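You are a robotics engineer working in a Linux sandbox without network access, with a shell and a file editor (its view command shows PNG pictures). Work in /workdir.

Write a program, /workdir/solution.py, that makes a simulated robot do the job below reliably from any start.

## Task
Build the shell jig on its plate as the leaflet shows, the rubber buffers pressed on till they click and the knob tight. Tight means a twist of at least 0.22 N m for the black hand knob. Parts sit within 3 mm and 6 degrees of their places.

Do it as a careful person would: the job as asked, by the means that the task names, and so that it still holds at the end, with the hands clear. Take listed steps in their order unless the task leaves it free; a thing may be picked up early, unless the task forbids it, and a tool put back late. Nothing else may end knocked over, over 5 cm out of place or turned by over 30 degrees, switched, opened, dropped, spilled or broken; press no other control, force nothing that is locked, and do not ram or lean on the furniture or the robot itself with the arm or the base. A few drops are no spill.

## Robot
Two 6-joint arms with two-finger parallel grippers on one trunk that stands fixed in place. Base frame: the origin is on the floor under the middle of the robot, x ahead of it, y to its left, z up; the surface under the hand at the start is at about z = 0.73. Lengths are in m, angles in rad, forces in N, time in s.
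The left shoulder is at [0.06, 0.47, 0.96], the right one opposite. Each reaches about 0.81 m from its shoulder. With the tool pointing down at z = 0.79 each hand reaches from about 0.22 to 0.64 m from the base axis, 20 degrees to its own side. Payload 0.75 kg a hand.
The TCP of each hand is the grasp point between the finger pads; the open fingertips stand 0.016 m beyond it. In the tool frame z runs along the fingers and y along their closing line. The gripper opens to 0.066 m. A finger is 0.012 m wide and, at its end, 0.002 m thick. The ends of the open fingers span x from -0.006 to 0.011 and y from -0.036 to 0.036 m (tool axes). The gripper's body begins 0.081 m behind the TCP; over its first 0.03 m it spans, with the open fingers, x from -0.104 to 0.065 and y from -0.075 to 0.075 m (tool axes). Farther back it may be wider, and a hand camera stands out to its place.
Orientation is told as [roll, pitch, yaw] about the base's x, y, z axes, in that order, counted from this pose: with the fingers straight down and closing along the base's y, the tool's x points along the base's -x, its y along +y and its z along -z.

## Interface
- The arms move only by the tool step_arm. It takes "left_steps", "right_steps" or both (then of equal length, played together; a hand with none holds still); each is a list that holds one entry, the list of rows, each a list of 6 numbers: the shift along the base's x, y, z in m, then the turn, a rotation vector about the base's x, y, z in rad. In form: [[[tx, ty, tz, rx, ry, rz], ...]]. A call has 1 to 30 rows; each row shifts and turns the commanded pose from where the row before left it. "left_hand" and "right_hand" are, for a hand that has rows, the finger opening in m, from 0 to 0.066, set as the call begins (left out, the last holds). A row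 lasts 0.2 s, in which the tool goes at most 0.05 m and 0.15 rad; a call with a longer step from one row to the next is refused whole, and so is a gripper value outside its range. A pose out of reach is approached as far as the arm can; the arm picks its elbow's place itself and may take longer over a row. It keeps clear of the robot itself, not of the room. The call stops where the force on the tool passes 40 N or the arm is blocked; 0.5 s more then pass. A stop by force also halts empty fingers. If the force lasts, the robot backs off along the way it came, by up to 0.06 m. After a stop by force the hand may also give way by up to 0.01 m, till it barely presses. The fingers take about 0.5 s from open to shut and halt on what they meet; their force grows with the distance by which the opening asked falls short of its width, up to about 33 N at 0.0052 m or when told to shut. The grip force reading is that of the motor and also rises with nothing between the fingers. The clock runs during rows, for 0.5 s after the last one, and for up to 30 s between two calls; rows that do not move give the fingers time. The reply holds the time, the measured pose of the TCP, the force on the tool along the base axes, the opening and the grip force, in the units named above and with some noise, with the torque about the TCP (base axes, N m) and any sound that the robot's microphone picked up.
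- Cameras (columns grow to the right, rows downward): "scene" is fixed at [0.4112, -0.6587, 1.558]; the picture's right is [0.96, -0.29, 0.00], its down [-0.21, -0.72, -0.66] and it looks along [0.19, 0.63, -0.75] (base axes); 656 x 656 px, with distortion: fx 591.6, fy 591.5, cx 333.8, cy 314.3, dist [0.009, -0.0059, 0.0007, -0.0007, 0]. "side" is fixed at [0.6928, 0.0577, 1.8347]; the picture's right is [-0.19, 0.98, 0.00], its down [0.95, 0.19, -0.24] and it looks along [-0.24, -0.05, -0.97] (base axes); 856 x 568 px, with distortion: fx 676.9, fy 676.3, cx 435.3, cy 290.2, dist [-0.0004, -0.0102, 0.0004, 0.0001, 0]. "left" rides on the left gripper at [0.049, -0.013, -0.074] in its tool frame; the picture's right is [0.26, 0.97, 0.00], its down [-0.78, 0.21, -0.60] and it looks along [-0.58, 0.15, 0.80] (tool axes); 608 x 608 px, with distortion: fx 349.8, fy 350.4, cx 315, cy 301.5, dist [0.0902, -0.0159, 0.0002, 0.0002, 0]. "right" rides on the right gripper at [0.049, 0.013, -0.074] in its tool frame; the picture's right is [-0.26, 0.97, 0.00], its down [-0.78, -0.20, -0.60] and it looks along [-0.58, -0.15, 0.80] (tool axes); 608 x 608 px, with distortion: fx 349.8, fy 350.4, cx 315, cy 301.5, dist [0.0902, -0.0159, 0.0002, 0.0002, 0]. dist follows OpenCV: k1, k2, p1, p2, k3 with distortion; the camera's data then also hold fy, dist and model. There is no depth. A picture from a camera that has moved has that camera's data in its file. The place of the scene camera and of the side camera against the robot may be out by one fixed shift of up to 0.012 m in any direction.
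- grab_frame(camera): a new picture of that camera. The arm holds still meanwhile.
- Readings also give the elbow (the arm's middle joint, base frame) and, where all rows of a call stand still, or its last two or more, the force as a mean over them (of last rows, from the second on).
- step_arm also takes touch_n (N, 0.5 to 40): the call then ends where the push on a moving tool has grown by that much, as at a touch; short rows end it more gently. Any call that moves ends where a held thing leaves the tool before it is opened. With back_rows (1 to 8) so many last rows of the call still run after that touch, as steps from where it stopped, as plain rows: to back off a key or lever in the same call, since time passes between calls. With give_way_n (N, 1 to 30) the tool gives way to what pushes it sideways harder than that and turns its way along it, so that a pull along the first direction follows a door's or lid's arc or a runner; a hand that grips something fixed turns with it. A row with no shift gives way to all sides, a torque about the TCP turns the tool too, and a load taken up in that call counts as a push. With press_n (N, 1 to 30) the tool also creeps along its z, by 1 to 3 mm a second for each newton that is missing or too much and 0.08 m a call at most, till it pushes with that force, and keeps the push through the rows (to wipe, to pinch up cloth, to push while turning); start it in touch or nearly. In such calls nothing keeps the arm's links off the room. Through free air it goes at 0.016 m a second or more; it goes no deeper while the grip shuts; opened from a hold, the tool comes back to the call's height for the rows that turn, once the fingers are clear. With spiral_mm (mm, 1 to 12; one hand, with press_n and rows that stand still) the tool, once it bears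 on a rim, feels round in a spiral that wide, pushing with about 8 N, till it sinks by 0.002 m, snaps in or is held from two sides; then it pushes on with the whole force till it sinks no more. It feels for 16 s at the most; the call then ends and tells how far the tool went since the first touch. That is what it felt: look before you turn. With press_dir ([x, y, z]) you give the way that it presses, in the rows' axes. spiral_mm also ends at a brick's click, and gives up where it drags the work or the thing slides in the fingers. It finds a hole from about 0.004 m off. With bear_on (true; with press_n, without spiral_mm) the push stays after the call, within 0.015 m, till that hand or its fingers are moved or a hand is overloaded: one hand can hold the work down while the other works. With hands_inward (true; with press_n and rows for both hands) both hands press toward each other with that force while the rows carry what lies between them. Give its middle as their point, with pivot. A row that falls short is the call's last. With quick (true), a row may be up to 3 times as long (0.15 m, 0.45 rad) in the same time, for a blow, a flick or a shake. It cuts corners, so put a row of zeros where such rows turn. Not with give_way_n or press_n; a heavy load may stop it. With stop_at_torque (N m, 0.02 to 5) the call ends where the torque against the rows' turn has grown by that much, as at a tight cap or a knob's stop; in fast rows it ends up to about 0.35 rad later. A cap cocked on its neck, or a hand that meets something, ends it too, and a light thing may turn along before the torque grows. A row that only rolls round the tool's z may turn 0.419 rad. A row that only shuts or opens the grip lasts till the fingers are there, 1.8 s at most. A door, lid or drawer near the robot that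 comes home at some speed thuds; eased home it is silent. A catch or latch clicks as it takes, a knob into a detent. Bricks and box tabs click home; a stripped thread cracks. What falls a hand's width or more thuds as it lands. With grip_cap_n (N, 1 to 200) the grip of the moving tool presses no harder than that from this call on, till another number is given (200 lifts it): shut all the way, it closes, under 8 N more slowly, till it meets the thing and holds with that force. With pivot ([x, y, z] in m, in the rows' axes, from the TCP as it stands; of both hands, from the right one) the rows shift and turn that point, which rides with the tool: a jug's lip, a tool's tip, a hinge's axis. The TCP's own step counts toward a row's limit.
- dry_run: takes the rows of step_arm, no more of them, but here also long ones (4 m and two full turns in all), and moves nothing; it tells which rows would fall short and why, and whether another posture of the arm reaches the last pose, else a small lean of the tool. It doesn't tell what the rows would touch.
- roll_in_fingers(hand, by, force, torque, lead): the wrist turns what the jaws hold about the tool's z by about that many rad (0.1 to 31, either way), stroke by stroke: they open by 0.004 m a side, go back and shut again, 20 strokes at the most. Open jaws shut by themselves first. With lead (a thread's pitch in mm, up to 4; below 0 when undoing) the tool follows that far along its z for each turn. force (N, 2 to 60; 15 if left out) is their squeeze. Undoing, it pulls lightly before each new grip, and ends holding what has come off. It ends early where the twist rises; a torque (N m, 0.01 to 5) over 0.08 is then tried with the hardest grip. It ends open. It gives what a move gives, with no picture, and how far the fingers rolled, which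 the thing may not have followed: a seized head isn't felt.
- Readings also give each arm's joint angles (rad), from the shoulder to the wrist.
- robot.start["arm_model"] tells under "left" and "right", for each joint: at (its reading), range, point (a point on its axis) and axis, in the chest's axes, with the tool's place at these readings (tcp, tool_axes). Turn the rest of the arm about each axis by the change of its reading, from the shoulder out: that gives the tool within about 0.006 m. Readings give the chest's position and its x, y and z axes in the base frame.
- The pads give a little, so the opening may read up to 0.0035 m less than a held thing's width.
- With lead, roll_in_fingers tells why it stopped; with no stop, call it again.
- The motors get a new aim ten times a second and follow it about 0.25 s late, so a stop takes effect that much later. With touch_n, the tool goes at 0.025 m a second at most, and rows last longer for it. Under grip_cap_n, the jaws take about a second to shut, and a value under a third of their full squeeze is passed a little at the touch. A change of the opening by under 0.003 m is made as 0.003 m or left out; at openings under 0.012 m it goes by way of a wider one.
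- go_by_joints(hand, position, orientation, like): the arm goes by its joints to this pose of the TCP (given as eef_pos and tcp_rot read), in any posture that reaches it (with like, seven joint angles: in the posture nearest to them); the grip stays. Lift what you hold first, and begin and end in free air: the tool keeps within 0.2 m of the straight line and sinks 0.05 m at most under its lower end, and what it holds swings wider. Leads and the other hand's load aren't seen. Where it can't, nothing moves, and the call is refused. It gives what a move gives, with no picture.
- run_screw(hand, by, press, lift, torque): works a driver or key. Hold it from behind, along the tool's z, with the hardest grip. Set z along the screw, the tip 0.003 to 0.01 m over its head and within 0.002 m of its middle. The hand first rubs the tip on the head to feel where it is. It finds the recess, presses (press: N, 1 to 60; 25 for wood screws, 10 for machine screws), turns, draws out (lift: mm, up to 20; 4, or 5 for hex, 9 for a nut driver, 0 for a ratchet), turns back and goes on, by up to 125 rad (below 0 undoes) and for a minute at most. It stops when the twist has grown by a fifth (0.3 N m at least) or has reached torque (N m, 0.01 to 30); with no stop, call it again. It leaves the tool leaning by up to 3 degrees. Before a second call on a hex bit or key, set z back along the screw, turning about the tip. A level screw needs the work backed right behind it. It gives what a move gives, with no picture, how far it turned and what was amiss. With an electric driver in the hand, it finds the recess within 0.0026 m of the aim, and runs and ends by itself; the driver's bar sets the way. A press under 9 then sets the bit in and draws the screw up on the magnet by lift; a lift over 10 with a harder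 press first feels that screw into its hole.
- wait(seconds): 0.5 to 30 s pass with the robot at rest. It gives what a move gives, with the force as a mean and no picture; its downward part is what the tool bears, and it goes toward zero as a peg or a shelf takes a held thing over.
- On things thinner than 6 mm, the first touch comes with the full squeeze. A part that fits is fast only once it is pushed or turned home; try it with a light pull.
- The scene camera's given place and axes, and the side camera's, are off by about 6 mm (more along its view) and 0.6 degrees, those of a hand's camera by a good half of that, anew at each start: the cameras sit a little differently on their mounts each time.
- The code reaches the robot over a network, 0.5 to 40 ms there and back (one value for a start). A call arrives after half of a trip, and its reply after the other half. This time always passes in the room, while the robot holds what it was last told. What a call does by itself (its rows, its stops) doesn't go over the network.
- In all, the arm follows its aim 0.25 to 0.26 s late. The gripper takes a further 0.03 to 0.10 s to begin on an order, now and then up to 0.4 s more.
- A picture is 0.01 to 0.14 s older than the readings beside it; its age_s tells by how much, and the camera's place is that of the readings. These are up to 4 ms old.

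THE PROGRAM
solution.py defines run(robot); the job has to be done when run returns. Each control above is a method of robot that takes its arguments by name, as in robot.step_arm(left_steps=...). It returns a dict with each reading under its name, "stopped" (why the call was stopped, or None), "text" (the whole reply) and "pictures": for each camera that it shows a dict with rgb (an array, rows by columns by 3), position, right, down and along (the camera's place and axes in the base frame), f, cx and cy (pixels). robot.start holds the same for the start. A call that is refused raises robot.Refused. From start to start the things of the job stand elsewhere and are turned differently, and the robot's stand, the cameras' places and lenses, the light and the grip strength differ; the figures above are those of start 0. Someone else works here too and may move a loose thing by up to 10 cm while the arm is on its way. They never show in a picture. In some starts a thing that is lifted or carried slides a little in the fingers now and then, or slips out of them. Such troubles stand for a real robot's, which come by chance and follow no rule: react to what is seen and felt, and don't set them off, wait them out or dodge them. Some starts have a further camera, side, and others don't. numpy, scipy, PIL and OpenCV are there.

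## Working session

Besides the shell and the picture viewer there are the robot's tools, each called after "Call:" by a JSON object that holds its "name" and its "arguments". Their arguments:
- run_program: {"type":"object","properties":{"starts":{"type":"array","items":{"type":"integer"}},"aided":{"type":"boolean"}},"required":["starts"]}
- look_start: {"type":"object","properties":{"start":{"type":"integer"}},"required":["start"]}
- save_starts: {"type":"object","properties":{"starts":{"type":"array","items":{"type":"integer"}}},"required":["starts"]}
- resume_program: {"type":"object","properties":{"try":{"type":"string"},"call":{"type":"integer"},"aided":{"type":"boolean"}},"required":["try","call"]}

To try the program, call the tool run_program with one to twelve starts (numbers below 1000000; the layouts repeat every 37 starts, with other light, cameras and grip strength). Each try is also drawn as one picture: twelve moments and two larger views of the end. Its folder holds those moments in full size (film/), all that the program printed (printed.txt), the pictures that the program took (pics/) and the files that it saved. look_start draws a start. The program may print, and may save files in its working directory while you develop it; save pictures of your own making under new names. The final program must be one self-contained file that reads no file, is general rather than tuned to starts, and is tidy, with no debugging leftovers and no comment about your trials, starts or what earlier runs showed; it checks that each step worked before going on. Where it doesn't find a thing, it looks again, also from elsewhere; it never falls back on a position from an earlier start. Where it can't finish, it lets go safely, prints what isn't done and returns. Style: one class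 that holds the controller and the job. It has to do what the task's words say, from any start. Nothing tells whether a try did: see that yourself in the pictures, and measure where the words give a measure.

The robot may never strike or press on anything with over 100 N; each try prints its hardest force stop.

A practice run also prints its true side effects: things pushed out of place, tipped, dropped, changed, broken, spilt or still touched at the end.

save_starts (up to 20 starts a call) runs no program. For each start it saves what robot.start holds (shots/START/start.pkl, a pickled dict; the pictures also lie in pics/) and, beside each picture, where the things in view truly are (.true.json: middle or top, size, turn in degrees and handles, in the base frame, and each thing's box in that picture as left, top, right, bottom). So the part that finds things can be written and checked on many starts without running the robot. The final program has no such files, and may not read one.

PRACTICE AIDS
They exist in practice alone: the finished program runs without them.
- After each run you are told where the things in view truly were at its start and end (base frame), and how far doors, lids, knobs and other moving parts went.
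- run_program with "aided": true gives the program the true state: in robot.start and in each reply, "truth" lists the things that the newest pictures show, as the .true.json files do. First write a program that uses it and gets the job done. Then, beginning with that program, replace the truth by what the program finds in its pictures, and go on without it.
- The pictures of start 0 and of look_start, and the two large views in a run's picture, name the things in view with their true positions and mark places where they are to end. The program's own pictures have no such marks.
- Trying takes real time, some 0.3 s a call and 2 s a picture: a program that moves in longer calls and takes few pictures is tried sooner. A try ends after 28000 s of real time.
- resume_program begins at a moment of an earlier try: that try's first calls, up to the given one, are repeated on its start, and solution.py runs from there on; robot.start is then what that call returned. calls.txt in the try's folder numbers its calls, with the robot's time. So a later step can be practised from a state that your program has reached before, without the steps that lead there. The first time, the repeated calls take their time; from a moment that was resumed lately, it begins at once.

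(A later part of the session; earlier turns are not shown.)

```bash
cd /workdir && cat src/head.py src/g1*.py src/g2*.py src/g3*.py
```

```text
from contextlib import suppress
from itertools import product
from types import SimpleNamespace as Record

import cv2
import numpy as np
from scipy import ndimage
from scipy.spatial import cKDTree
from scipy.spatial.transform import Rotation

# ---------------------------------------------------------------- small geometry
EX, EY, EZ = np.eye(3)
STILL = np.eye(4)


def turn(vector):
    """Rotation matrix of a rotation vector."""
    return cv2.Rodrigues(np.asarray(vector, float))[0]


def turn_between(new, old):
    """Rotation vector that takes the axes `old` to the axes `new`."""
    return Rotation.from_matrix(new @ old.T).as_rotvec()


def unit(v):
    return v / np.maximum(np.linalg.norm(v, axis=-1, keepdims=True), 1e-12)


def wrap(angle):
    return (angle + np.pi) % (2 * np.pi) - np.pi


def pose(R=None, p=(0, 0, 0)):
    T = np.eye(4)
    T[:3, 3] = p
    if R is not None:
        T[:3, :3] = R
    return T


def inverse(T):
    return pose(T[:3, :3].T, -T[:3, :3].T @ T[:3, 3])


def apply(T, points):
    return np.asarray(points, float) @ T[:3, :3].T + T[:3, 3]


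def nudged(T, twist, about=None):
    """T turned by twist[:3] about a point (its origin by default) and shifted by twist[3:]."""
    about = T[:3, 3] if about is None else about
    R = turn(twist[:3])
    return pose(R @ T[:3, :3], about + R @ (T[:3, 3] - about) + twist[3:])


def twist_between(new, old):
    return np.r_[turn_between(new[:3, :3], old[:3, :3]), new[:3, 3] - old[:3, 3]]


# ---------------------------------------------------------------- shapes (drawn in mm)
def ring(outline, z):
    return np.c_[np.asarray(outline, float), np.full(len(outline), float(z))]


def circle(r, x=0, y=0, n=32):
    a = np.arange(n) * 2 * np.pi / n
    return np.c_[x + r * np.cos(a), y + r * np.sin(a)]


def oblong(x0, x1, y0, y1, r=0):
    if not r:
        return np.array([(x1, y1), (x0, y1), (x0, y0), (x1, y0)], float)
    a = np.linspace(0, np.pi / 2, 6)
    middles = oblong(x0 + r, x1 - r, y0 + r, y1 - r)
    return np.vstack([m + r * np.c_[np.cos(a + k * np.pi / 2), np.sin(a + k * np.pi / 2)]
                      for k, m in enumerate(middles)])


def slab(outline, z0, z1):
    return [ring(outline, z0), ring(outline, z1)]


def lathe(profile, x=0, y=0):
    return [ring(circle(r, x, y), z) for r, z in profile]


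def loft_edges(rings, step):
    """Points on the edges of a surface through rings, with tangents and both faces' normals."""
    rings = np.array(rings)
    along = np.roll(rings, -1, axis=1) - rings
    across = np.diff(rings, axis=0)
    faces = unit(np.cross(along[:-1] + along[1:], across))
    up = np.tile(EZ, (1, rings.shape[1], 1))
    rising = np.sign(across[:, 0, 2]) if len(rings) > 1 else [-1, 1]
    capped = np.concatenate([-up * rising[0], faces, up * rising[-1]])
    start, span, one, two = (np.concatenate([a.reshape(-1, 3), b.reshape(-1, 3)]) for a, b in (
        (rings, rings[:-1]), (along, across), (capped[:-1], faces), (capped[1:], np.roll(faces, 1, axis=1))))
    length = np.linalg.norm(span, axis=1)
    count = np.floor(length / step + 0.9173).astype(int)
    k = np.repeat(np.arange(len(count)), count)
    share = (np.arange(len(k)) - np.repeat(np.cumsum(count) - count, count) + 0.5) / count[k]
    sharp = ((one * two).sum(1) < 0.9) | (len(rings) == 1)
    return start[k] + share[:, None] * span[k], unit(span[k]), one[k], two[k], sharp[k], length[k] / count[k]


def voxels(lofts, size):
    """The solid that the lofts enclose, as a grid that stays a little inside its surface."""
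    points = np.vstack([r for rings in lofts for r in rings])
    low, high = points.min(0) - 2 * size, points.max(0) + 2 * size
    nx, ny, nz = np.ceil((high - low) / size).astype(int)
    grid = np.zeros((nz, ny, nx), np.uint8)
    for k in range(nz):
        z = low[2] + (k + 0.5) * size
        for rings in lofts:
            for a, b in zip(rings, rings[1:]):
                if (a[0, 2] < z) != (b[0, 2] < z):
                    cut = a + (b - a) * (z - a[0, 2]) / (b[0, 2] - a[0, 2])
                    corners = np.round(((cut[:, :2] - low[:2]) / size - 0.5) * 16).astype(np.int32)
                    grid[k] ^= cv2.fillPoly(np.zeros((ny, nx), np.uint8), [corners], 1, shift=4)
        grid[k] = cv2.erode(grid[k], np.ones((3, 3), np.uint8))
    grid[1:-1] &= grid[2:] & grid[:-2]
    return Record(grid=grid > 0, low=low / 1000, high=high / 1000, size=size / 1000)


def thinned(points, size):
    cells = np.round(points / size).astype(np.int64)
    return points[np.unique(cells @ (1 << 40, 1 << 20, 1), return_index=True)[1]]


def shape(*pieces):
    """Edges, solids and skin of a thing. A piece is (lofts, frame, edge step, voxel size or None)."""
    edges, solids, skin = [], [], []
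    for lofts, frame, step, size in pieces:
        R = frame[:3, :3]
        for rings in lofts:
            point, tangent, one, two, sharp, length = loft_edges(rings, step)
            edges.append((apply(frame, point / 1000), tangent @ R.T, one @ R.T, two @ R.T, sharp, length / 1000))
        if size:
            solid = voxels(lofts, size)
            cells = np.argwhere(solid.grid & ~ndimage.binary_erosion(solid.grid))[:, ::-1]
            solids.append((frame, solid))
            skin.append(apply(frame, solid.low + (cells + 0.5) * solid.size))
    point, tangent, one, two, sharp, length = (np.concatenate(c) for c in zip(*edges))
    return Record(point=point, tangent=tangent, one=one, two=two, sharp=sharp, length=length, solids=solids,
                  skin=thinned(np.vstack([point] + skin), 0.0007), outline=thinned(point, 0.003))
# ---------------------------------------------------------------- pictures
def make_view(picture):
    axes = np.array([picture['right'], picture['down'], picture['along']], float).T
    image = cv2.GaussianBlur(np.asarray(picture['rgb'], np.float32), (0, 0), 0.6)
    return Record(T=pose(Rotation.from_matrix(axes).as_matrix(), picture['position']), image=image,
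                  f=np.array([picture['f'], picture.get('fy', picture['f'])]),
                  centre=np.array([picture['cx'], picture['cy']]),
                  dist=np.array(picture.get('dist', np.zeros(5)), float),
                  hidden=np.zeros(image.shape[:2], bool))


def project(view, points):
    local = (points - view.T[:3, 3]) @ view.T[:3, :3]
    depth = np.maximum(local[:, 2], 1e-3)
    x, y = local[:, 0] / depth, local[:, 1] / depth
    k1, k2, p1, p2 = view.dist[:4]
    r2 = np.minimum(x * x + y * y, 2.5)
    gain = 1 + k1 * r2 + k2 * r2 * r2
    return np.c_[x * gain + 2 * p1 * x * y + p2 * (r2 + 2 * x * x),
                 y * gain + 2 * p2 * x * y + p1 * (r2 + 2 * y * y)] * view.f + view.centre


def rays(view, pixels):
    matrix = np.array([[view.f[0], 0, view.centre[0]], [0, view.f[1], view.centre[1]], [0, 0, 1]])
    flat = cv2.undistortPoints(np.asarray(pixels, float).reshape(-1, 1, 2), matrix, view.dist).reshape(-1, 2)
    return unit(np.c_[flat, np.ones(len(flat))] @ view.T[:3, :3].T)


def on_level(view, pixels, z):
    """Where the rays through the pixels meet the level z."""
    way = rays(view, pixels)
    return view.T[:3, 3] + way * ((z - view.T[2, 3]) / np.minimum(way[:, 2], -1e-3))[:, None]


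def in_sight(view, pixels):
    height, width = view.hidden.shape
    inside = ((pixels > 3) & (pixels < (width - 4, height - 4))).all(1)
    u, v = np.clip(pixels + 0.5, 0, (width - 1, height - 1)).astype(int).T
    return inside & ~view.hidden[v, u]


def covered(eye, points, bodies):
    """Which of the points lie behind one of the bodies, seen from the eye."""
    result = np.zeros(len(points), bool)
    for body in bodies:
        for frame, solid in body.shape.solids:
            into = inverse(body.T @ frame)
            start = apply(into, points)
            way = apply(into, eye) - start
            far = np.linalg.norm(way, axis=1)
            way = way / far[:, None] + 1e-9
            a, b = (solid.low - start) / way, (solid.high - start) / way
            enter = np.maximum(np.minimum(a, b).max(1), 0.0007)
            leave = np.minimum(np.maximum(a, b).min(1), far)
            k = np.nonzero((leave > enter) & ~result)[0]
            if len(k):
                t = enter[k, None] + (leave - enter)[k, None] * np.linspace(0.01, 0.99, 24) ** 1.3
                cell = ((start[k, None] + t[..., None] * way[k, None] - solid.low) / solid.size).astype(int)
                cell = np.clip(cell, 0, np.array(solid.grid.shape[::-1]) - 1)
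                result[k] = solid.grid[cell[..., 2], cell[..., 1], cell[..., 0]].any(1)
    return result


def visible_edges(view, body, bodies, spacing=3.0):
    """Indices of evenly spread edge points of the body that the view should show."""
    s = body.shape
    eye = apply(inverse(body.T), view.T[:3, 3])
    sight = eye - s.point
    one, two = (s.one * sight).sum(1) > 0, (s.two * sight).sum(1) > 0
    k = np.nonzero((one != two) | (s.sharp & one))[0]
    points = apply(body.T, s.point[k])
    pixels = project(view, points)
    keep = in_sight(view, pixels) & ((points - view.T[:3, 3]) @ view.T[:3, 2] > 0.015)
    k, points, pixels = k[keep], points[keep], pixels[keep]
    onward = project(view, points + (s.tangent[k] * s.length[k, None]) @ body.T[:3, :3].T)
    count = np.floor(np.cumsum(np.minimum(np.linalg.norm(onward - pixels, axis=1) / spacing, 1)) + 0.5)
    keep = np.diff(count, prepend=0) > 0
    k, points = k[keep], points[keep]
    return k[~covered(view.T[:3, 3], points, bodies)]


def match_edges(view, points, tangents, sigma):
    """For each edge point: how far off (px) the likeliest edge of the picture runs, how that
    changes as the point moves (px per m), and how far the match can be trusted."""
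    pixels = project(view, points)
    along = unit(project(view, points + 1e-4 * tangents) - pixels)
    normal = np.c_[-along[:, 1], along[:, 0]]
    reach = int(np.ceil(2.5 * sigma))
    offsets = np.arange(-reach - 1.5, reach + 2)
    lines = []
    for side in (-1.5, 0, 1.5):
        at = (pixels[:, None] + side * along[:, None] + offsets[:, None] * normal[:, None]).astype(np.float32)
        lines.append(cv2.remap(view.image, at[..., 0], at[..., 1], cv2.INTER_LINEAR, borderMode=cv2.BORDER_REPLICATE))
    profile = sum(lines) / 3
    step = np.linalg.norm(np.diff(profile, axis=1), axis=2)
    a, b, c = step[:, :-2], step[:, 1:-1], step[:, 2:]
    slant = np.linalg.norm(lines[2] - lines[0], axis=2)
    slant = (slant[:, 1:-2] + slant[:, 2:-1]) / 6
    strength = np.maximum(b - 1.5 * slant, 0) * ((b > a) & (b >= c) & (b > 3.5))
    off = np.arange(-reach, reach + 1) + np.clip(0.5 * (a - c) / np.minimum(a - 2 * b + c, -1e-6), -0.5, 0.5)
    weight = (strength / (strength + 8)) ** 2 * np.exp(-0.5 * (off / sigma) ** 2)
    best = np.arange(len(points)), weight.argmax(1)
    off = off[best]
    trust = weight[best] / (weight.sum(1) + 0.1) * in_sight(view, pixels + off[:, None] * normal)
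    slope = np.stack([((project(view, points + 1e-5 * e) - pixels) * normal).sum(1) for e in np.eye(3)], 1) / 1e-5
    return off, slope, trust


def edge_points(view, movers, bodies, spacing=3.0):
    picks = [(body, visible_edges(view, body, bodies, spacing)) for body in movers]
    return (np.vstack([apply(body.T, body.shape.point[k]) for body, k in picks]),
            np.vstack([body.shape.tangent[k] @ body.T[:3, :3].T for body, k in picks]))


def as_if_moved(view, motion):
    """The view in which things look as if they had made the motion."""
    return Record(**{**vars(view), 'T': inverse(motion) @ view.T})


def align(view, movers, bodies, centre, spread, reach, motion=STILL):
    """The motion that lays the movers' edges on the picture's. `spread` is its covariance beforehand,
    as a twist about `centre`; `reach` is how far (px) edges are sought at first."""
    stiffness = np.linalg.inv(spread)
    coarse = np.geomspace(max(reach, 1.2), 1.2, 2 + int(4 * np.log(max(reach, 1.2))))
    for sigmas in (coarse, (1.2, 0.8, 0.8)):
        points, tangents = edge_points(as_if_moved(view, motion), movers, bodies)
        if len(points) < 8:
            return Record(motion=STILL, spread=spread, score=0.0, count=0)
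        for sigma in sigmas:
            off, slope, trust = match_edges(as_if_moved(view, motion), points, tangents, sigma)
            rows = np.c_[np.cross(points - centre, slope), slope]
            weight = trust / ((2.5 * sigma) ** 2 + (slope ** 2).sum(1) * 0.0005 ** 2)
            known = stiffness + rows.T @ (rows * weight[:, None])
            twist = twist_between(motion @ pose(p=centre), pose(p=centre))
            motion = motion @ nudged(STILL, np.linalg.solve(known, rows.T @ (weight * off) - stiffness @ twist), centre)
    return Record(motion=motion, spread=np.linalg.inv(known), score=trust.mean(), count=len(points))


def edge_maps(view):
    """For twelve directions, how near each pixel is to an edge across that direction."""
    smooth = cv2.GaussianBlur(view.image, (0, 0), 1.0)
    gx, gy = cv2.Sobel(smooth, cv2.CV_32F, 1, 0) / 8, cv2.Sobel(smooth, cv2.CV_32F, 0, 1) / 8
    maps = []
    for a in np.arange(12) * np.pi / 12:
        across = np.linalg.norm(gx * np.cos(a) + gy * np.sin(a), axis=2)
        edge = np.maximum(across - 2 * np.linalg.norm(gy * np.cos(a) - gx * np.sin(a), axis=2), 0)
        edge = cv2.dilate(edge / (edge + 4) * ~view.hidden, np.ones((5, 5)))
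        maps.append(np.pad(cv2.GaussianBlur(edge, (0, 0), 2.5), 1))
    return np.array(maps)


def edge_directions(view, points, tangents):
    """The pixels of edge points, and which of the twelve edge maps belongs to each."""
    pixels = project(view, points)
    along = project(view, points + 1e-4 * tangents) - pixels
    return pixels, np.round(np.arctan2(along[:, 0], -along[:, 1]) * 12 / np.pi).astype(int) % 12


def nearness(maps, pixels, direction):
    u, v = np.clip(pixels + 1.5, 0, np.array(maps.shape[:0:-1]) - 1).astype(int).transpose(2, 0, 1)
    return maps[direction, v, u]


def search(view, movers, bodies, centre, spread, tries):
    """Like `align`, for a motion that may be large: the likeliest of many are followed up."""
    points, tangents = edge_points(view, movers, bodies, 12 if len(movers) > 1 else 6)
    if len(points) < 4:
        return Record(motion=STILL, spread=spread, score=0.0, count=0)
    direction = edge_directions(view, points, tangents)[1]
    twists = np.random.default_rng(0).multivariate_normal(np.zeros(6), 1.5 * spread, tries)
    scores = []
    for some in np.array_split(twists, tries // 500):
        moved = (points - centre) @ Rotation.from_rotvec(some[:, :3]).as_matrix().transpose(0, 2, 1)
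        pixels = project(view, (moved + centre + some[:, None, 3:]).reshape(-1, 3)).reshape(len(some), -1, 2)
        scores.append(nearness(view.maps, pixels, direction).sum(1))
    fits = [align(view, movers, bodies, centre, spread, 7, nudged(STILL, twists[k], centre))
            for k in np.argsort(-np.concatenate(scores))[:6]]
    return max(fits, key=lambda fit: fit.score ** 2 * fit.count)


def find_again(view, body, bodies, centre, usual, unusual, starts=(STILL,)):
    """The motion of a body within its usual spread, unless one fits clearly better that lies within the
    unusual spread around one of the `starts`. Also tells whether that is so."""
    near = align(view, [body], bodies, centre, usual, 6)
    best, bar = near, max(near.score + 0.04, 0.4)
    for start in starts:
        moved = Record(**{**vars(body), 'T': start @ body.T})
        far = search(view, [moved], [moved if other is body else other for other in bodies], apply(start, centre), unusual, 4000)
        if far.score > bar and far.count > 0.5 * near.count:
            best, bar = Record(**{**vars(far), 'motion': far.motion @ start}), far.score
    return best, best is not near


# ---------------------------------------------------------------- the arms
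SHOULDER = {'left': np.array([0.06, 0.47, 0.96]), 'right': np.array([0.06, -0.47, 0.96])}
MIRROR = {'left': np.array([-1, 1, 1, -1, 1, -1]), 'right': np.ones(6)}
AXES = np.array([EZ, EY, EY, EZ, EY, EZ])
LINKS = np.array([(0, 0, 0), (0, 0, 0), (0.0595, 0, 0.3), (0, 0, 0.3), (0, 0, 0), (0, 0, 0)])
UPPER_ARM, FOREARM, WRIST_TO_TCP = np.linalg.norm(LINKS[2]), LINKS[3, 2], 0.1997
PAD, TIP, TIP_SIZE = np.array([(2.7, 0, 12), (2.7, 0, 17), (5, 1.75, 0)]) / 1000

# What is unknown of an arm: where its joints read zero, how they sag, where its base and its hand sit,
# and a small rest that changes from move to move.
ZERO, SAG, BASE, TOOL, REST = np.s_[:6], np.s_[6:12], np.s_[12:15], np.s_[15:21], np.s_[21:]
ERROR_SPREAD = np.r_[0.025, 0.02, 0.02, [0.05] * 3, 0, [0.002] * 2, [0.008] * 3, [0.012] * 3, [0.008] * 3, [0.001] * 3,
                     [0.001] * 3, [0.0005] * 3]


def chain(side, q):
    """The TCP's pose, and each joint's axis and place, at the joint angles q."""
    R, p, axes, places = np.eye(3), SHOULDER[side], [], []
    for angle, axis, link in zip(q, AXES, LINKS):
        p = p + R @ link
        R = R @ turn(axis * angle)
        axes.append(R @ axis)
        places.append(p)
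    return pose(R, p + WRIST_TO_TCP * R[:, 2]), np.array(axes), np.array(places)


def joints_for(side, T):
    """Joint angles that bring the TCP to T (one pose or many), or as near as the stretched arm gets."""
    x, y, z = (T[..., :3, 3] - WRIST_TO_TCP * T[..., :3, 2] - SHOULDER[side]).T
    far = (x * x + y * y + z * z - UPPER_ARM ** 2 - FOREARM ** 2) / (2 * UPPER_ARM * FOREARM)
    bend, kink = np.arccos(np.clip(far, -1, 1)), np.arctan2(LINKS[2, 0], LINKS[2, 2])
    waist = np.arctan2(y, x)
    lift = np.arctan2(np.hypot(x, y), z) - np.arctan2(FOREARM * np.sin(bend), UPPER_ARM + FOREARM * np.cos(bend))
    forearm = Rotation.from_euler('ZY', np.array([waist, lift + bend]).T).as_matrix()
    R = np.einsum('...ki,...kj->ij...', forearm, T[..., :3, :3])
    return np.array([waist, lift - kink, bend + kink, np.arctan2(R[1, 2], R[0, 2]),
                     np.arccos(np.clip(R[2, 2], -1, 1)), np.arctan2(R[2, 1], -R[2, 0])]).T


def torques(side, q, point, force):
    """The joint torques that push with a force at a point."""
    _, axes, places = chain(side, q)
    return np.cross(axes, point - places) @ force


def weight_torques(side, q, load=0.0):
    """The joint torques that carry the arm and a load (kg) in its hand."""
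    T, axes, places = chain(side, q)
    masses = ((places[1:3].mean(0), 0.8, 2), (places[2:4].mean(0), 0.75, 3),
              (apply(T, (-0.025, 0, -0.11)), 0.75, 6), (apply(T, (0, 0, 0.05)), load, 6))
    return sum(9.81 * mass * np.cross(axes, at - places)[:, 2] * (np.arange(6) < borne_by)
               for at, mass, borne_by in masses)


def true_hand(side, q, error, load=0.0):
    """Where the hand truly is when the joints read q."""
    T = chain(side, q + error[ZERO] - error[SAG] * weight_torques(side, q, load))[0]
    T = T @ nudged(np.eye(4), error[TOOL] + error[REST])
    return pose(T[:3, :3], T[:3, 3] + error[BASE])


def joints_to_read(side, T, error, load=0.0):
    """What the joints read when the hand truly is at T."""
    T = pose(T[:3, :3], T[:3, 3] - error[BASE]) @ inverse(nudged(np.eye(4), error[TOOL] + error[REST]))
    q = joints_for(side, T) - error[ZERO]
    return q + error[SAG] * weight_torques(side, q, load)


def error_slopes(side, q, error, load, about):
    """How the hand turns about a point and shifts with each of the arm's errors."""
    T, axes, places = chain(side, q + error[ZERO])
    about = about - error[BASE]
    joints = np.c_[axes, np.cross(axes, about - places)]
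    own = T[:3, :3].T
    tool = np.r_[np.c_[own, np.cross(own, about - T[:3, 3])], np.c_[0 * own, own]]
    return np.r_[joints, -joints * weight_torques(side, q, load)[:, None], np.eye(6)[3:], tool, tool].T


LOWEST = np.array([-1.9, -1.6, 0.36, -2.7, 0.3, -2.85])
HIGHEST = np.array([1.9, 1.15, 2.75, 2.7, 2.05, 2.85])
STIFFNESS = np.array([45, 125, 100, 20, 55, 15])
# A joint sags under the weight that it carries, and trails its aim by its friction (rad, rad per N m).
DROOP = np.array([0, 0.0029, 0.0023, 0.011, 0.005, 0.02])
FRICTION = np.array([0.0028, 0.0045, 0.007, 0.003, 0.003, 0.003])
LOAD_FRICTION = np.array([0, 0.0015, 0, 0, 0, 0])


def usual_lag(side, q, way, load):
    own, carried = weight_torques(side, q), weight_torques(side, q, load)
    return way * (FRICTION + LOAD_FRICTION * np.abs(carried)) + DROOP * own + (carried - own) / STIFFNESS


def tool_axes(heading, lean, roll=0.0):
    """Fingers down, leaning toward a heading, and rolled about their length."""
    return turn(EZ * heading) @ turn(-EY * lean) @ np.diag([-1.0, 1, -1]) @ turn(EZ * roll)


def heading_to(side, point):
    return np.arctan2(*(point - SHOULDER[side])[1::-1])


def shifted(T, by):
    return pose(T[:3, :3], T[:3, 3] + by)


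def between(start, end, step):
    """Poses along the straight way from start (left out) to end."""
    twist = twist_between(end, start)
    count = int(np.ceil(max(np.linalg.norm(twist[3:]), 0.2 * np.linalg.norm(twist[:3]), 1e-9) / step))
    return [nudged(start, twist * k / count) for k in range(1, count + 1)]
```

```bash
cd /workdir && cat src/g4*.py src/g5*.py src/g6*.py src/g7*.py
```

```text
# ---------------------------------------------------------------- the kit (mm)
# The board's frame lies on the mat under the middle of the jig; a part's lies in the middle of its foot.
MAT, MAT_THICK = (-176.5, 138.5, -404.5, 405), 12
PLATE, PLATE_TOP = (-100, 100, -203.3, 170.2), 14.7
BLOCK, BLOCK_TOP = (84.9, 124.7, -375.2, -245.5), 11.7
PLATE_LABEL, MAT_LABEL = (-88.9, -71, -187.9, -112.9), (-176.5, -162.3, -75.4, 75.4)
POST_Y, STUD_Y, PIN_Y, STUD_HIGH = 148.2, -158.3, -186.3, 41.3
SLOT_X, RIB_Y, PEG_X = 24, 62, 56
SHELF = {'low rib': 72.1, 'tall rib': 94.9}
RACK = ('low rib', 'tall rib', 'low rib', 'long rib', 'long rib')
RACK_X, RACK_Y, RACK_PITCH, RACK_HIGH = -10, 216, 43, 21.5
SHELL = (98, 125, 135)
UPRIGHT = pose(turn(EX * np.pi / 2))


def bore(r, x, y, top, bottom, chamfer=1.2):
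    return lathe([(r + chamfer, top), (r, top - chamfer), (r, bottom)], x, y)


def board_shape():
    plate = [slab(oblong(*PLATE, 8), 0, PLATE_TOP), bore(5.2, 0, POST_Y, PLATE_TOP, 4),
             bore(4.2, 0, PIN_Y, PLATE_TOP, 4)]
    for x in (-SLOT_X, SLOT_X):
        plate.append([ring(oblong(x - 6.4 - wider, x + 6.4 + wider, -60.6 - wider, 60.6 + wider), PLATE_TOP - deep)
                      for wider, deep in ((1.2, 0), (0, 1.2), (0, 10.7))])
    block = [slab(oblong(*BLOCK, 3), 0, BLOCK_TOP), bore(5.2, 104, -270.8, BLOCK_TOP, 2, 0.1),
             bore(4.2, 104, -345.1, BLOCK_TOP, 2, 0.1)]
    stud = [lathe([(3.9, PLATE_TOP), (3.9, PLATE_TOP + STUD_HIGH - 1), (2.9, PLATE_TOP + STUD_HIGH)], 0, STUD_Y)]
    cheeks = [slab(oblong(-12, 12, -3.2, 3.2) + (RACK_X + x, RACK_Y + RACK_PITCH * k + y), 0, RACK_HIGH)
              for k in range(len(RACK)) for x in (-45, 45) for y in (-10.2, 10.2)]
    printed = [[ring(oblong(*PLATE_LABEL), PLATE_TOP)], [ring(oblong(*MAT_LABEL), 0)], [ring(oblong(*MAT), 0)]]
    return shape((plate, STILL, 1.5, 0.7), (block, STILL, 1.5, 0.7), (stud, STILL, 1.5, 0.5),
                 (cheeks, STILL, 2, 0.8), (printed, STILL, 2, None))


def arc(wide, high, x0, x1, n):
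    t = np.linspace(np.arccos(x0 / wide), np.arccos(x1 / wide), n)
    return np.c_[wide * np.cos(t), high * np.sin(t)]


def rib_piece(half):
    return [slab(np.vstack([half, half[::-1] * (-1, 1)]), -6, 6)], UPRIGHT, 2, 0.6


def long_rib_shape():
    wide, high = np.array(SHELL[1:]) * np.sqrt(1 - (SLOT_X / SHELL[0]) ** 2)
    slot, floor, chamfer = 6.3, 54.6, 3

    def lip(x, lower=0.0):
        return x, high * np.sqrt(1 - (x / wide) ** 2) - chamfer - lower

    return shape(rib_piece(np.vstack([
        [(60, -10), (60, 0)], arc(wide, high, wide, RIB_Y + slot + chamfer, 16),
        [lip(RIB_Y + slot, 1.5), (RIB_Y + slot, floor), (RIB_Y - slot, floor), lip(RIB_Y - slot)],
        arc(wide, high, RIB_Y - slot - chamfer, slot + chamfer, 8), [lip(slot), (slot, floor)]])))


def cross_rib_shape(kind, y):
    wide, high = np.array(SHELL[::2]) * np.sqrt(1 - (y / SHELL[1]) ** 2)
    shelf, slot, wall = SHELF[kind], 6.5, 43
    half = np.vstack([[(SLOT_X - slot, 0), (SLOT_X - slot, 55.8), (SLOT_X + slot, 55.8), (SLOT_X + slot, 0)],
                      arc(wide, high, wide, wide * np.sqrt(1 - (shelf / high) ** 2), 12), [(wall, shelf)],
                      arc(wide, high, wall, 3, 9)])
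    pegs = [lathe([(3.8, shelf), (3.8, shelf + 9), (2.8, shelf + 10)], x) for x in (-PEG_X, PEG_X)]
    return shape(rib_piece(half), (pegs, STILL, 1.5, 0.5))


def star(inset):
    a = np.arange(60) * np.pi / 30
    r = np.interp(np.abs(wrap(5 * a - np.pi / 2)), np.linspace(0, np.pi, 7), (19.7, 19.6, 19.2, 18.4, 17.5, 17.1, 16.9)) - inset
    return np.c_[r * np.cos(a), r * np.sin(a)]


def kit_shapes():
    def small(*lofts):
        return shape((lofts, STILL, 1, 0.4))

    buffer = lathe([(4, 10), (4, 0.5), (4.5, 0), (10, 0), (10, 14), (7, 17)])
    return {
        'board': board_shape(),
        'long rib': long_rib_shape(),
        'tall rib': cross_rib_shape('tall rib', 0),
        'low rib': cross_rib_shape('low rib', RIB_Y),
        'buffer': small(buffer),
        'squeezed buffer': small([level * (0.975, 0.925, 0.975) + 0.2 * EZ for level in buffer]),
        'post': small(lathe([(4, 0), (5, 1), (5, 10), (10, 10), (10, 38), (8, 40)])),
        'pin': small(lathe([(3, 0), (4, 1), (4, 10), (7, 10), (7, 28), (4, 28), (4, 37), (3, 38)])),
        'sleeve': small(lathe([(9, 0), (9, 18)]), lathe([(5.4, 18), (4.4, 17), (4.4, 1), (5.4, 0)])),
        'strap': small(slab(oblong(-36.5, 36.5, -13, 13, 3), 0, 12),
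                       bore(4.4, 3.5, 0, 12, 0), bore(4.4, -24.6, 0, 12, 0)),
        'knob': small(lathe([(8.2, 0), (8.2, 9.3)]), [ring(star(0), 9.3), ring(star(0), 21.3), ring(star(2.7), 24)]),
    }


# ---------------------------------------------------------------- the hand (mm, tool frame)
OPEN, SHUT = 0.066, 0.004
# Cuts through a finger: z, x from and to, and y from and to, counted outward from its pad.
FINGER = ((17, -2.3, 7.7, 0, 1.75), (-30, -18.7, 17.2, 4.35, 22), (-47, -23, 23, 6, 23.5), (-51.5, -24, 32, 6.5, 22),
          (-68, -16, 22, 5.5, 29))


def finger_rings(sign):
    return [ring(oblong(x0, x1, *sorted((sign * y0, sign * y1))), z) for z, x0, x1, y0, y1 in FINGER[::-1]]


def fingertips_shape(gap):
    """The outlines of both fingers' ends, by which a hand's camera finds how it sits."""
    tips = shape(*(([finger_rings(sign)[-2:]], pose(p=sign * gap / 2 * EY), 0.6, None) for sign in (-1, 1)))
    tips.sharp[:] = False
    at_root = tips.point[:, 2] < (FINGER[1][0] + 0.5) / 1000
    tips.one[at_root] = tips.two[at_root]
    return tips


def skin_points(rings, step):
    """Points all over a surface through rings."""
    levels = [a + (b - a) * t for a, b in zip(rings, rings[1:])
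              for t in np.linspace(0, 1, 2 + int(abs(b[0, 2] - a[0, 2]) / step))]
    return thinned(np.vstack([loft_edges([level], step)[0] for level in levels]), step) / 1000


FINGER_SKIN = np.vstack([skin_points(finger_rings(1)[-2:], 2.5), skin_points(finger_rings(1)[:-1], 5)])
PALM = [skin_points(slab(oblong(-27, 20, -75, 75), -100, -75), 8),
        skin_points(slab(oblong(-104, -30, -26, 26), -142, -92), 9),
        skin_points(slab(oblong(20, 64, -25, 25), -93, -71), 6),
        skin_points(slab(circle(38), -235, -100), 14)]


def hand_skin(gap):
    finger = FINGER_SKIN + gap / 2 * EY
    return np.vstack([finger, finger * (1, -1, 1), *PALM])


def hand_mask(view, hand, gap, whole=False):
    """Which pixels of a view the fingers of a hand fill, or the whole hand."""
    pieces = [loft_edges(piece, 2)[0] / 1000 + sign * gap / 2 * EY
              for sign in (-1, 1) for piece in zip(finger_rings(sign), finger_rings(sign)[1:])]
    mask = np.zeros(view.hidden.shape, np.uint8)
    for points in pieces + PALM * whole:
        local = apply(inverse(view.T) @ hand, points)
        pixels = project(view, apply(hand, points[local[:, 2] > 0.4 * np.linalg.norm(local, axis=1)]))
        if len(pixels) > 2:
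            cv2.fillConvexPoly(mask, cv2.convexHull(np.round(pixels).astype(np.int32)), 1)
    return cv2.dilate(mask, np.ones((7, 7), np.uint8)) > 0




# The height map: its corner and size in the board's frame, how far the hands may go ahead and to the
# left, and the margins that it tells apart (mm).
MAP_CORNER, MAP_SIZE, BOUNDS = (-420, -680), (700, 1330), (240, 600)
MARGINS = (0, 1, 2, 3, 5, 8, 12, 16)
TABLE_TOP, TRUNK_FRONT, TRUNK_TOP = 0.73, 0.185, 0.835


# ---------------------------------------------------------------- how the small parts look
# For each kind: its colour, the radius of its patch of that colour, the height of its middle (mm).
LOOKS = {'knob': ('black', 18, 15), 'buffer': ('black', 10, 8.5), 'post': ('red', 11, 24), 'sleeve': ('brass', 8, 9),
         'strap': ('blue', 20, 6), 'pin': ('steel', 6.5, 19)}
SAME_BOTH_WAYS = ('pin', 'sleeve')
SEEK_AREA = (-222, 235, -600, 450)
SEEK_SPOTS = ((-110, -340), (-20, -420), (90, -330), (-30, -260), (130, -190), (-150, -190), (-150, -30), (140, -30),
              (-150, 140), (130, 140), (0, 300), (-120, -500), (110, -500))
SLANTS = ((0, 0), (0.7, 0.15), (-0.7, 0.15))
LEVELS = np.array([-MAT_THICK, 0, BLOCK_TOP, PLATE_TOP]) / 1000


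def colour_masks(view, mat_colour):
    """Which pixels have the colour of which parts, judged against the colour of the mat."""
    red, green, blue = np.log(np.maximum(cv2.GaussianBlur(view.image, (0, 0), 1.0), 3) / mat_colour).transpose(2, 0, 1)
    light, warm, lush = (red + green + blue) / 3, red - blue, green - (red + blue) / 2
    shade = np.clip(128 + 100 * light, 0, 255).astype(np.uint8)
    return {'black': ((light < -0.8) | (light < -0.2) & (lush < -0.07)) & (np.abs(warm) < 0.35),
            'red': (lush < -0.35) & (warm > 0.6),
            'brass': (lush > 0.02) & (warm > 0.85),
            'blue': warm < -0.4,
            'steel': (lush < -0.055) & (np.abs(warm) < 0.24) & (light > -0.3),
            'uneven': cv2.absdiff(shade, cv2.medianBlur(shade, 61)) > 10}


def outline_mask(view, body):
    """The pixels within a body's outline."""
    hull = cv2.convexHull(np.round(project(view, apply(body.T, body.shape.outline))).astype(np.int32))
    return cv2.fillConvexPoly(np.zeros(view.hidden.shape, np.uint8), hull, 1) > 0


def within(box, points, wider=0):
    """Which points (m) lie over a box (mm)."""
    x, y = points[..., 0] * 1000, points[..., 1] * 1000
    return (x > box[0] - wider) & (x < box[1] + wider) & (y > box[2] - wider) & (y < box[3] + wider)


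def patches(mask, seen, radius):
    """Cells of a map around which a patch of about that radius stands out."""
    def mean(r):
        return cv2.GaussianBlur((mask & seen).astype(np.float32), (0, 0), r) / np.maximum(
            cv2.GaussianBlur(seen.astype(np.float32), (0, 0), r), 0.1)

    inner = mean(0.6 * radius)
    response = inner - 1.15 * mean(1.2 * radius)
    peaks = (response == cv2.dilate(response, np.ones((2 * int(radius) + 1,) * 2))) & (response > 0.2) & (inner > 0.5)
    peaks &= cv2.GaussianBlur(seen.astype(np.float32), (0, 0), 0.6 * radius) > 0.8
    return sorted(map(tuple, np.argwhere(peaks)), key=lambda cell: -response[cell])


def ways_to_lie(kind):
    """Axes that a part may have, and whether it then rests on a level face."""
    spins = {'strap': range(0, 360, 10), 'knob': range(0, 72, 12)}.get(kind, [0])
    tilts = [0] if kind == 'strap' else range(0, 91 if kind in SAME_BOTH_WAYS else 181, 30)
    return [(Rotation.from_euler('ZYZ', (heading, tilt, spin), degrees=True).as_matrix(), tilt % 90 == 0)
            for tilt in tilts for heading in range(0, 360, {0: 360, 90: 15, 180: 360}.get(tilt, 30))
            for spin in spins[::3 if tilt % 180 else 1]]


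def middle(body):
    return apply(body.T, EZ * LOOKS[body.kind][2] / 1000 if body.kind in LOOKS else body.shape.outline.mean(0))


# How far a part may be from a first guess and from where it was last seen, as a twist about its middle:
# one that rests on a level face (True), and one that leans (False). And how far one may be that sits in its place.
GUESS_SPREAD = {True: np.diag([0.004, 0.004, 0.2, 0.004, 0.004, 0.0007]) ** 2,
                False: np.diag([0.2, 0.2, 0.2, 0.005, 0.005, 0.005]) ** 2}
FOLLOWING_SPREAD = {True: np.diag([0.004, 0.004, 0.05, 0.002, 0.002, 0.0005]) ** 2,
                    False: np.diag([0.04, 0.04, 0.04, 0.0015, 0.0015, 0.0015]) ** 2}
SEATED_SPREAD = np.diag([0.01, 0.01, 0.005, 0.0005, 0.0005, 0.002]) ** 2


def is_plain(part):
    """Whether the view that a part was last fitted to leaves no doubt that it is there."""
    return part.score > 0.42 and part.contrast > (0.15 if part.kind == 'pin' else 0.5)


# ---------------------------------------------------------------- how the parts are held
WIDTH = {'long rib': 12, 'tall rib': 12, 'low rib': 12, 'buffer': 20, 'post': 20, 'pin': 14, 'sleeve': 18,
         'strap': 26, 'knob': 37}
MASS = {'long rib': 0.15, 'tall rib': 0.12, 'low rib': 0.09, 'strap': 0.05, 'sleeve': 0.03, 'pin': 0.03, 'post': 0.03}
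# Heights at which the pads may meet a small part (mm), the best one first.
PAD_HEIGHTS = {'buffer': (8.5, 10, 11.5, 7, 13), 'post': (28, 22), 'pin': (19, 22, 16), 'sleeve': (10, 12, 8, 6),
               'strap': (7.5, 9), 'knob': (16, 18, 14)}
FULL_GRIP, LIGHT_GRIP, SLIPPING_GRIP = 200, 8, 14
# How far a part may sit from where it was taken, and how far if it has slid, as a twist about the pads.
GRIP_SPREAD = np.diag([0.012, 0.02, 0.012, 0.001, 0.0005, 0.001]) ** 2
SLID_SPREAD = np.diag([0.008, 0.1, 0.008, 0.004, 0.0004, 0.004]) ** 2


def grips(kind, rib):
    """The ways to hold a part: the hand's pose in the part's frame, and what speaks against each."""
    if kind in PAD_HEIGHTS:
        pads = [((x, 1.1 * (kind == 'knob'), z), 0.3 * k + abs(x) / 10) for k, z in enumerate(PAD_HEIGHTS[kind])
                for x in ((0, -12, 12) if kind == 'strap' else (0,))]
        leans = {'strap': range(-48, 49, 6), 'knob': range(-174, 181, 6)}.get(kind, [15, 21, 27, *range(0, 181, 6)])
    else:
        frame, solid = rib.solids[0]
        face = np.flip(solid.grid[len(solid.grid) // 2], 0)
        inside = cv2.distanceTransform(face.astype(np.uint8), cv2.DIST_L2, 3) * solid.size * 1000
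        pads, leans = [], range(-50, 51, 5)
        for x, deep in product(range(-72, 73, 6), (17, 25, 33, 41)):
            column = inside[:, int((x / 1000 - solid.low[0]) / solid.size)]
            row = np.argmax(column > 0) + int(deep / 1000 / solid.size)
            if row < len(column) and column[row] > 6.5:
                pads.append(((x, 0, (solid.high[1] - row * solid.size) * 1000), abs(x) / 20 + 3 * (17 / deep) ** 2 - 0.5))
    found = [Record(H=pose(R, np.array(pad) / 1000 - R @ PAD), cost=cost, force=FULL_GRIP, perch=False) for pad, cost in pads
             for R in (tool_axes(0, np.radians(lean), roll) for lean in leans for roll in (0, np.pi))]
    return found + perch_grips() if kind == 'buffer' else found


def perch_grips():
    """Grips high on a buffer and near the pads' edge, which leave the hand most room behind the jig.
    With a light squeeze the buffer also stays wedged between fingers that are tipped sideways."""
    return [Record(H=pose(R, np.array([0, -0.05 * wedge, 14]) / 1000 - R @ (PAD + 0.0015 * EX)), cost=2 + abs(wedge) / 4,
                   force=LIGHT_GRIP if wedge else FULL_GRIP, perch=True)
            for wedge, lean in product((0, -12, 12), range(18, 39, 2))
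            for R in [turn(EX * np.radians(wedge)) @ tool_axes(0, np.radians(lean))]]


def likenesses(kind):
    """The turns of a part that make no difference to it."""
    count = {'strap': 1, 'knob': 5}.get(kind, 72 if kind == 'buffer' else 36 if kind in PAD_HEIGHTS else 2)
    spins = [pose(turn(EZ * 2 * np.pi * k / count)) for k in range(count)]
    if kind in SAME_BOTH_WAYS:
        spins += [spin @ pose(turn(EX * np.pi), EZ * LOOKS[kind][2] / 500) for spin in spins]
    return spins


def strain(arm, hands, shift):
    """What speaks against the postures for these poses of a hand, each with a shift: joints near their limits,
    above all a stretched elbow, and a twisted wrist."""
    hands = np.array(hands)
    hands[:, :3, 3] += shift - arm.error[BASE]
    q = joints_for(arm.side, hands) - arm.error[ZERO]
    spare = np.maximum(np.minimum(q - LOWEST, HIGHEST - q), 0)
    cost = 2 * np.maximum(1 - spare / 0.3, 0).sum(1) + 1.2 / (spare[:, 2] + 0.16) + 0.3 * np.abs(q[:, [3, 5]]).sum(1)
    return np.where(spare.min(1) < 0.05, np.inf, cost)


# ---------------------------------------------------------------- the leaflet
BACK_OFF, HOVER = 0.035, 0.02
PERCH = 0.005
PITCH, KNOB_OPENING, KNOB_STEP, KNOB_TORQUE = 0.00125, 0.054, np.radians(12), 0.45
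# By how much the fingers may be opened wider than a part (mm), and what speaks against that and against a tight margin.
SPARES = {12: 0, 7: 1, 4: 2.5}
CRAMPED = {-1: np.inf, 0: np.inf, 1: 4, 2: 1.8, 3: 0.7}
# What a stop on the mat is worth in such terms, and where on the board no part should be left while the jig grows.
STOP_COST = 4
BUILDING_SITE = (-105, 240, -150, 200)


def place(kind, at, entries=(), points=((0, 0, 0),), heading=0.0, host=None):
    """Where a part goes (mm, on the board or on the part at the place `host`), how high above that it meets
    each mouth that it has to enter, and which of its points must be in line there."""
    return Record(kind=kind, T=pose(turn(EZ * heading), np.array(at) / 1000), entries=np.array(entries) / 1000,
                  points=np.array(points) / 1000, host=host, part=None, done=False)


def leaflet():
    """The places of all parts, in the order in which they are filled."""
    tab, slots = ((-60, 0, -10), (60, 0, -10)), ((-SLOT_X, 0, 0), (SLOT_X, 0, 0))
    long_ribs = [place('long rib', (x, 0, PLATE_TOP), [10], tab, np.pi / 2) for x in (SLOT_X, -SLOT_X)]
    cross_ribs = [place(kind, (0, y, PLATE_TOP), [top, 54.6], slots)
                  for kind, y, top in (('tall rib', 0, 130), ('low rib', -RIB_Y, 113), ('low rib', RIB_Y, 113))]
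    buffers = [place('buffer', (x, 0, SHELF[cross_ribs[k].kind]), [10], host=cross_ribs[k])
               for x in (PEG_X, -PEG_X) for k in (1, 0, 2)]
    return long_ribs + cross_ribs + buffers + [
        place('post', (0, POST_Y, PLATE_TOP - 10), [10]),
        place('sleeve', (0, STUD_Y, PLATE_TOP), [STUD_HIGH]),
        place('pin', (0, PIN_Y, PLATE_TOP - 10), [10]),
        place('strap', (0, STUD_Y - 3.5, PLATE_TOP + 18), [STUD_HIGH - 18], ((3.5, 0, 0), (-24.6, 0, 0)), np.pi / 2),
        place('knob', (0, STUD_Y, PLATE_TOP + 30), [STUD_HIGH - 30])]
```

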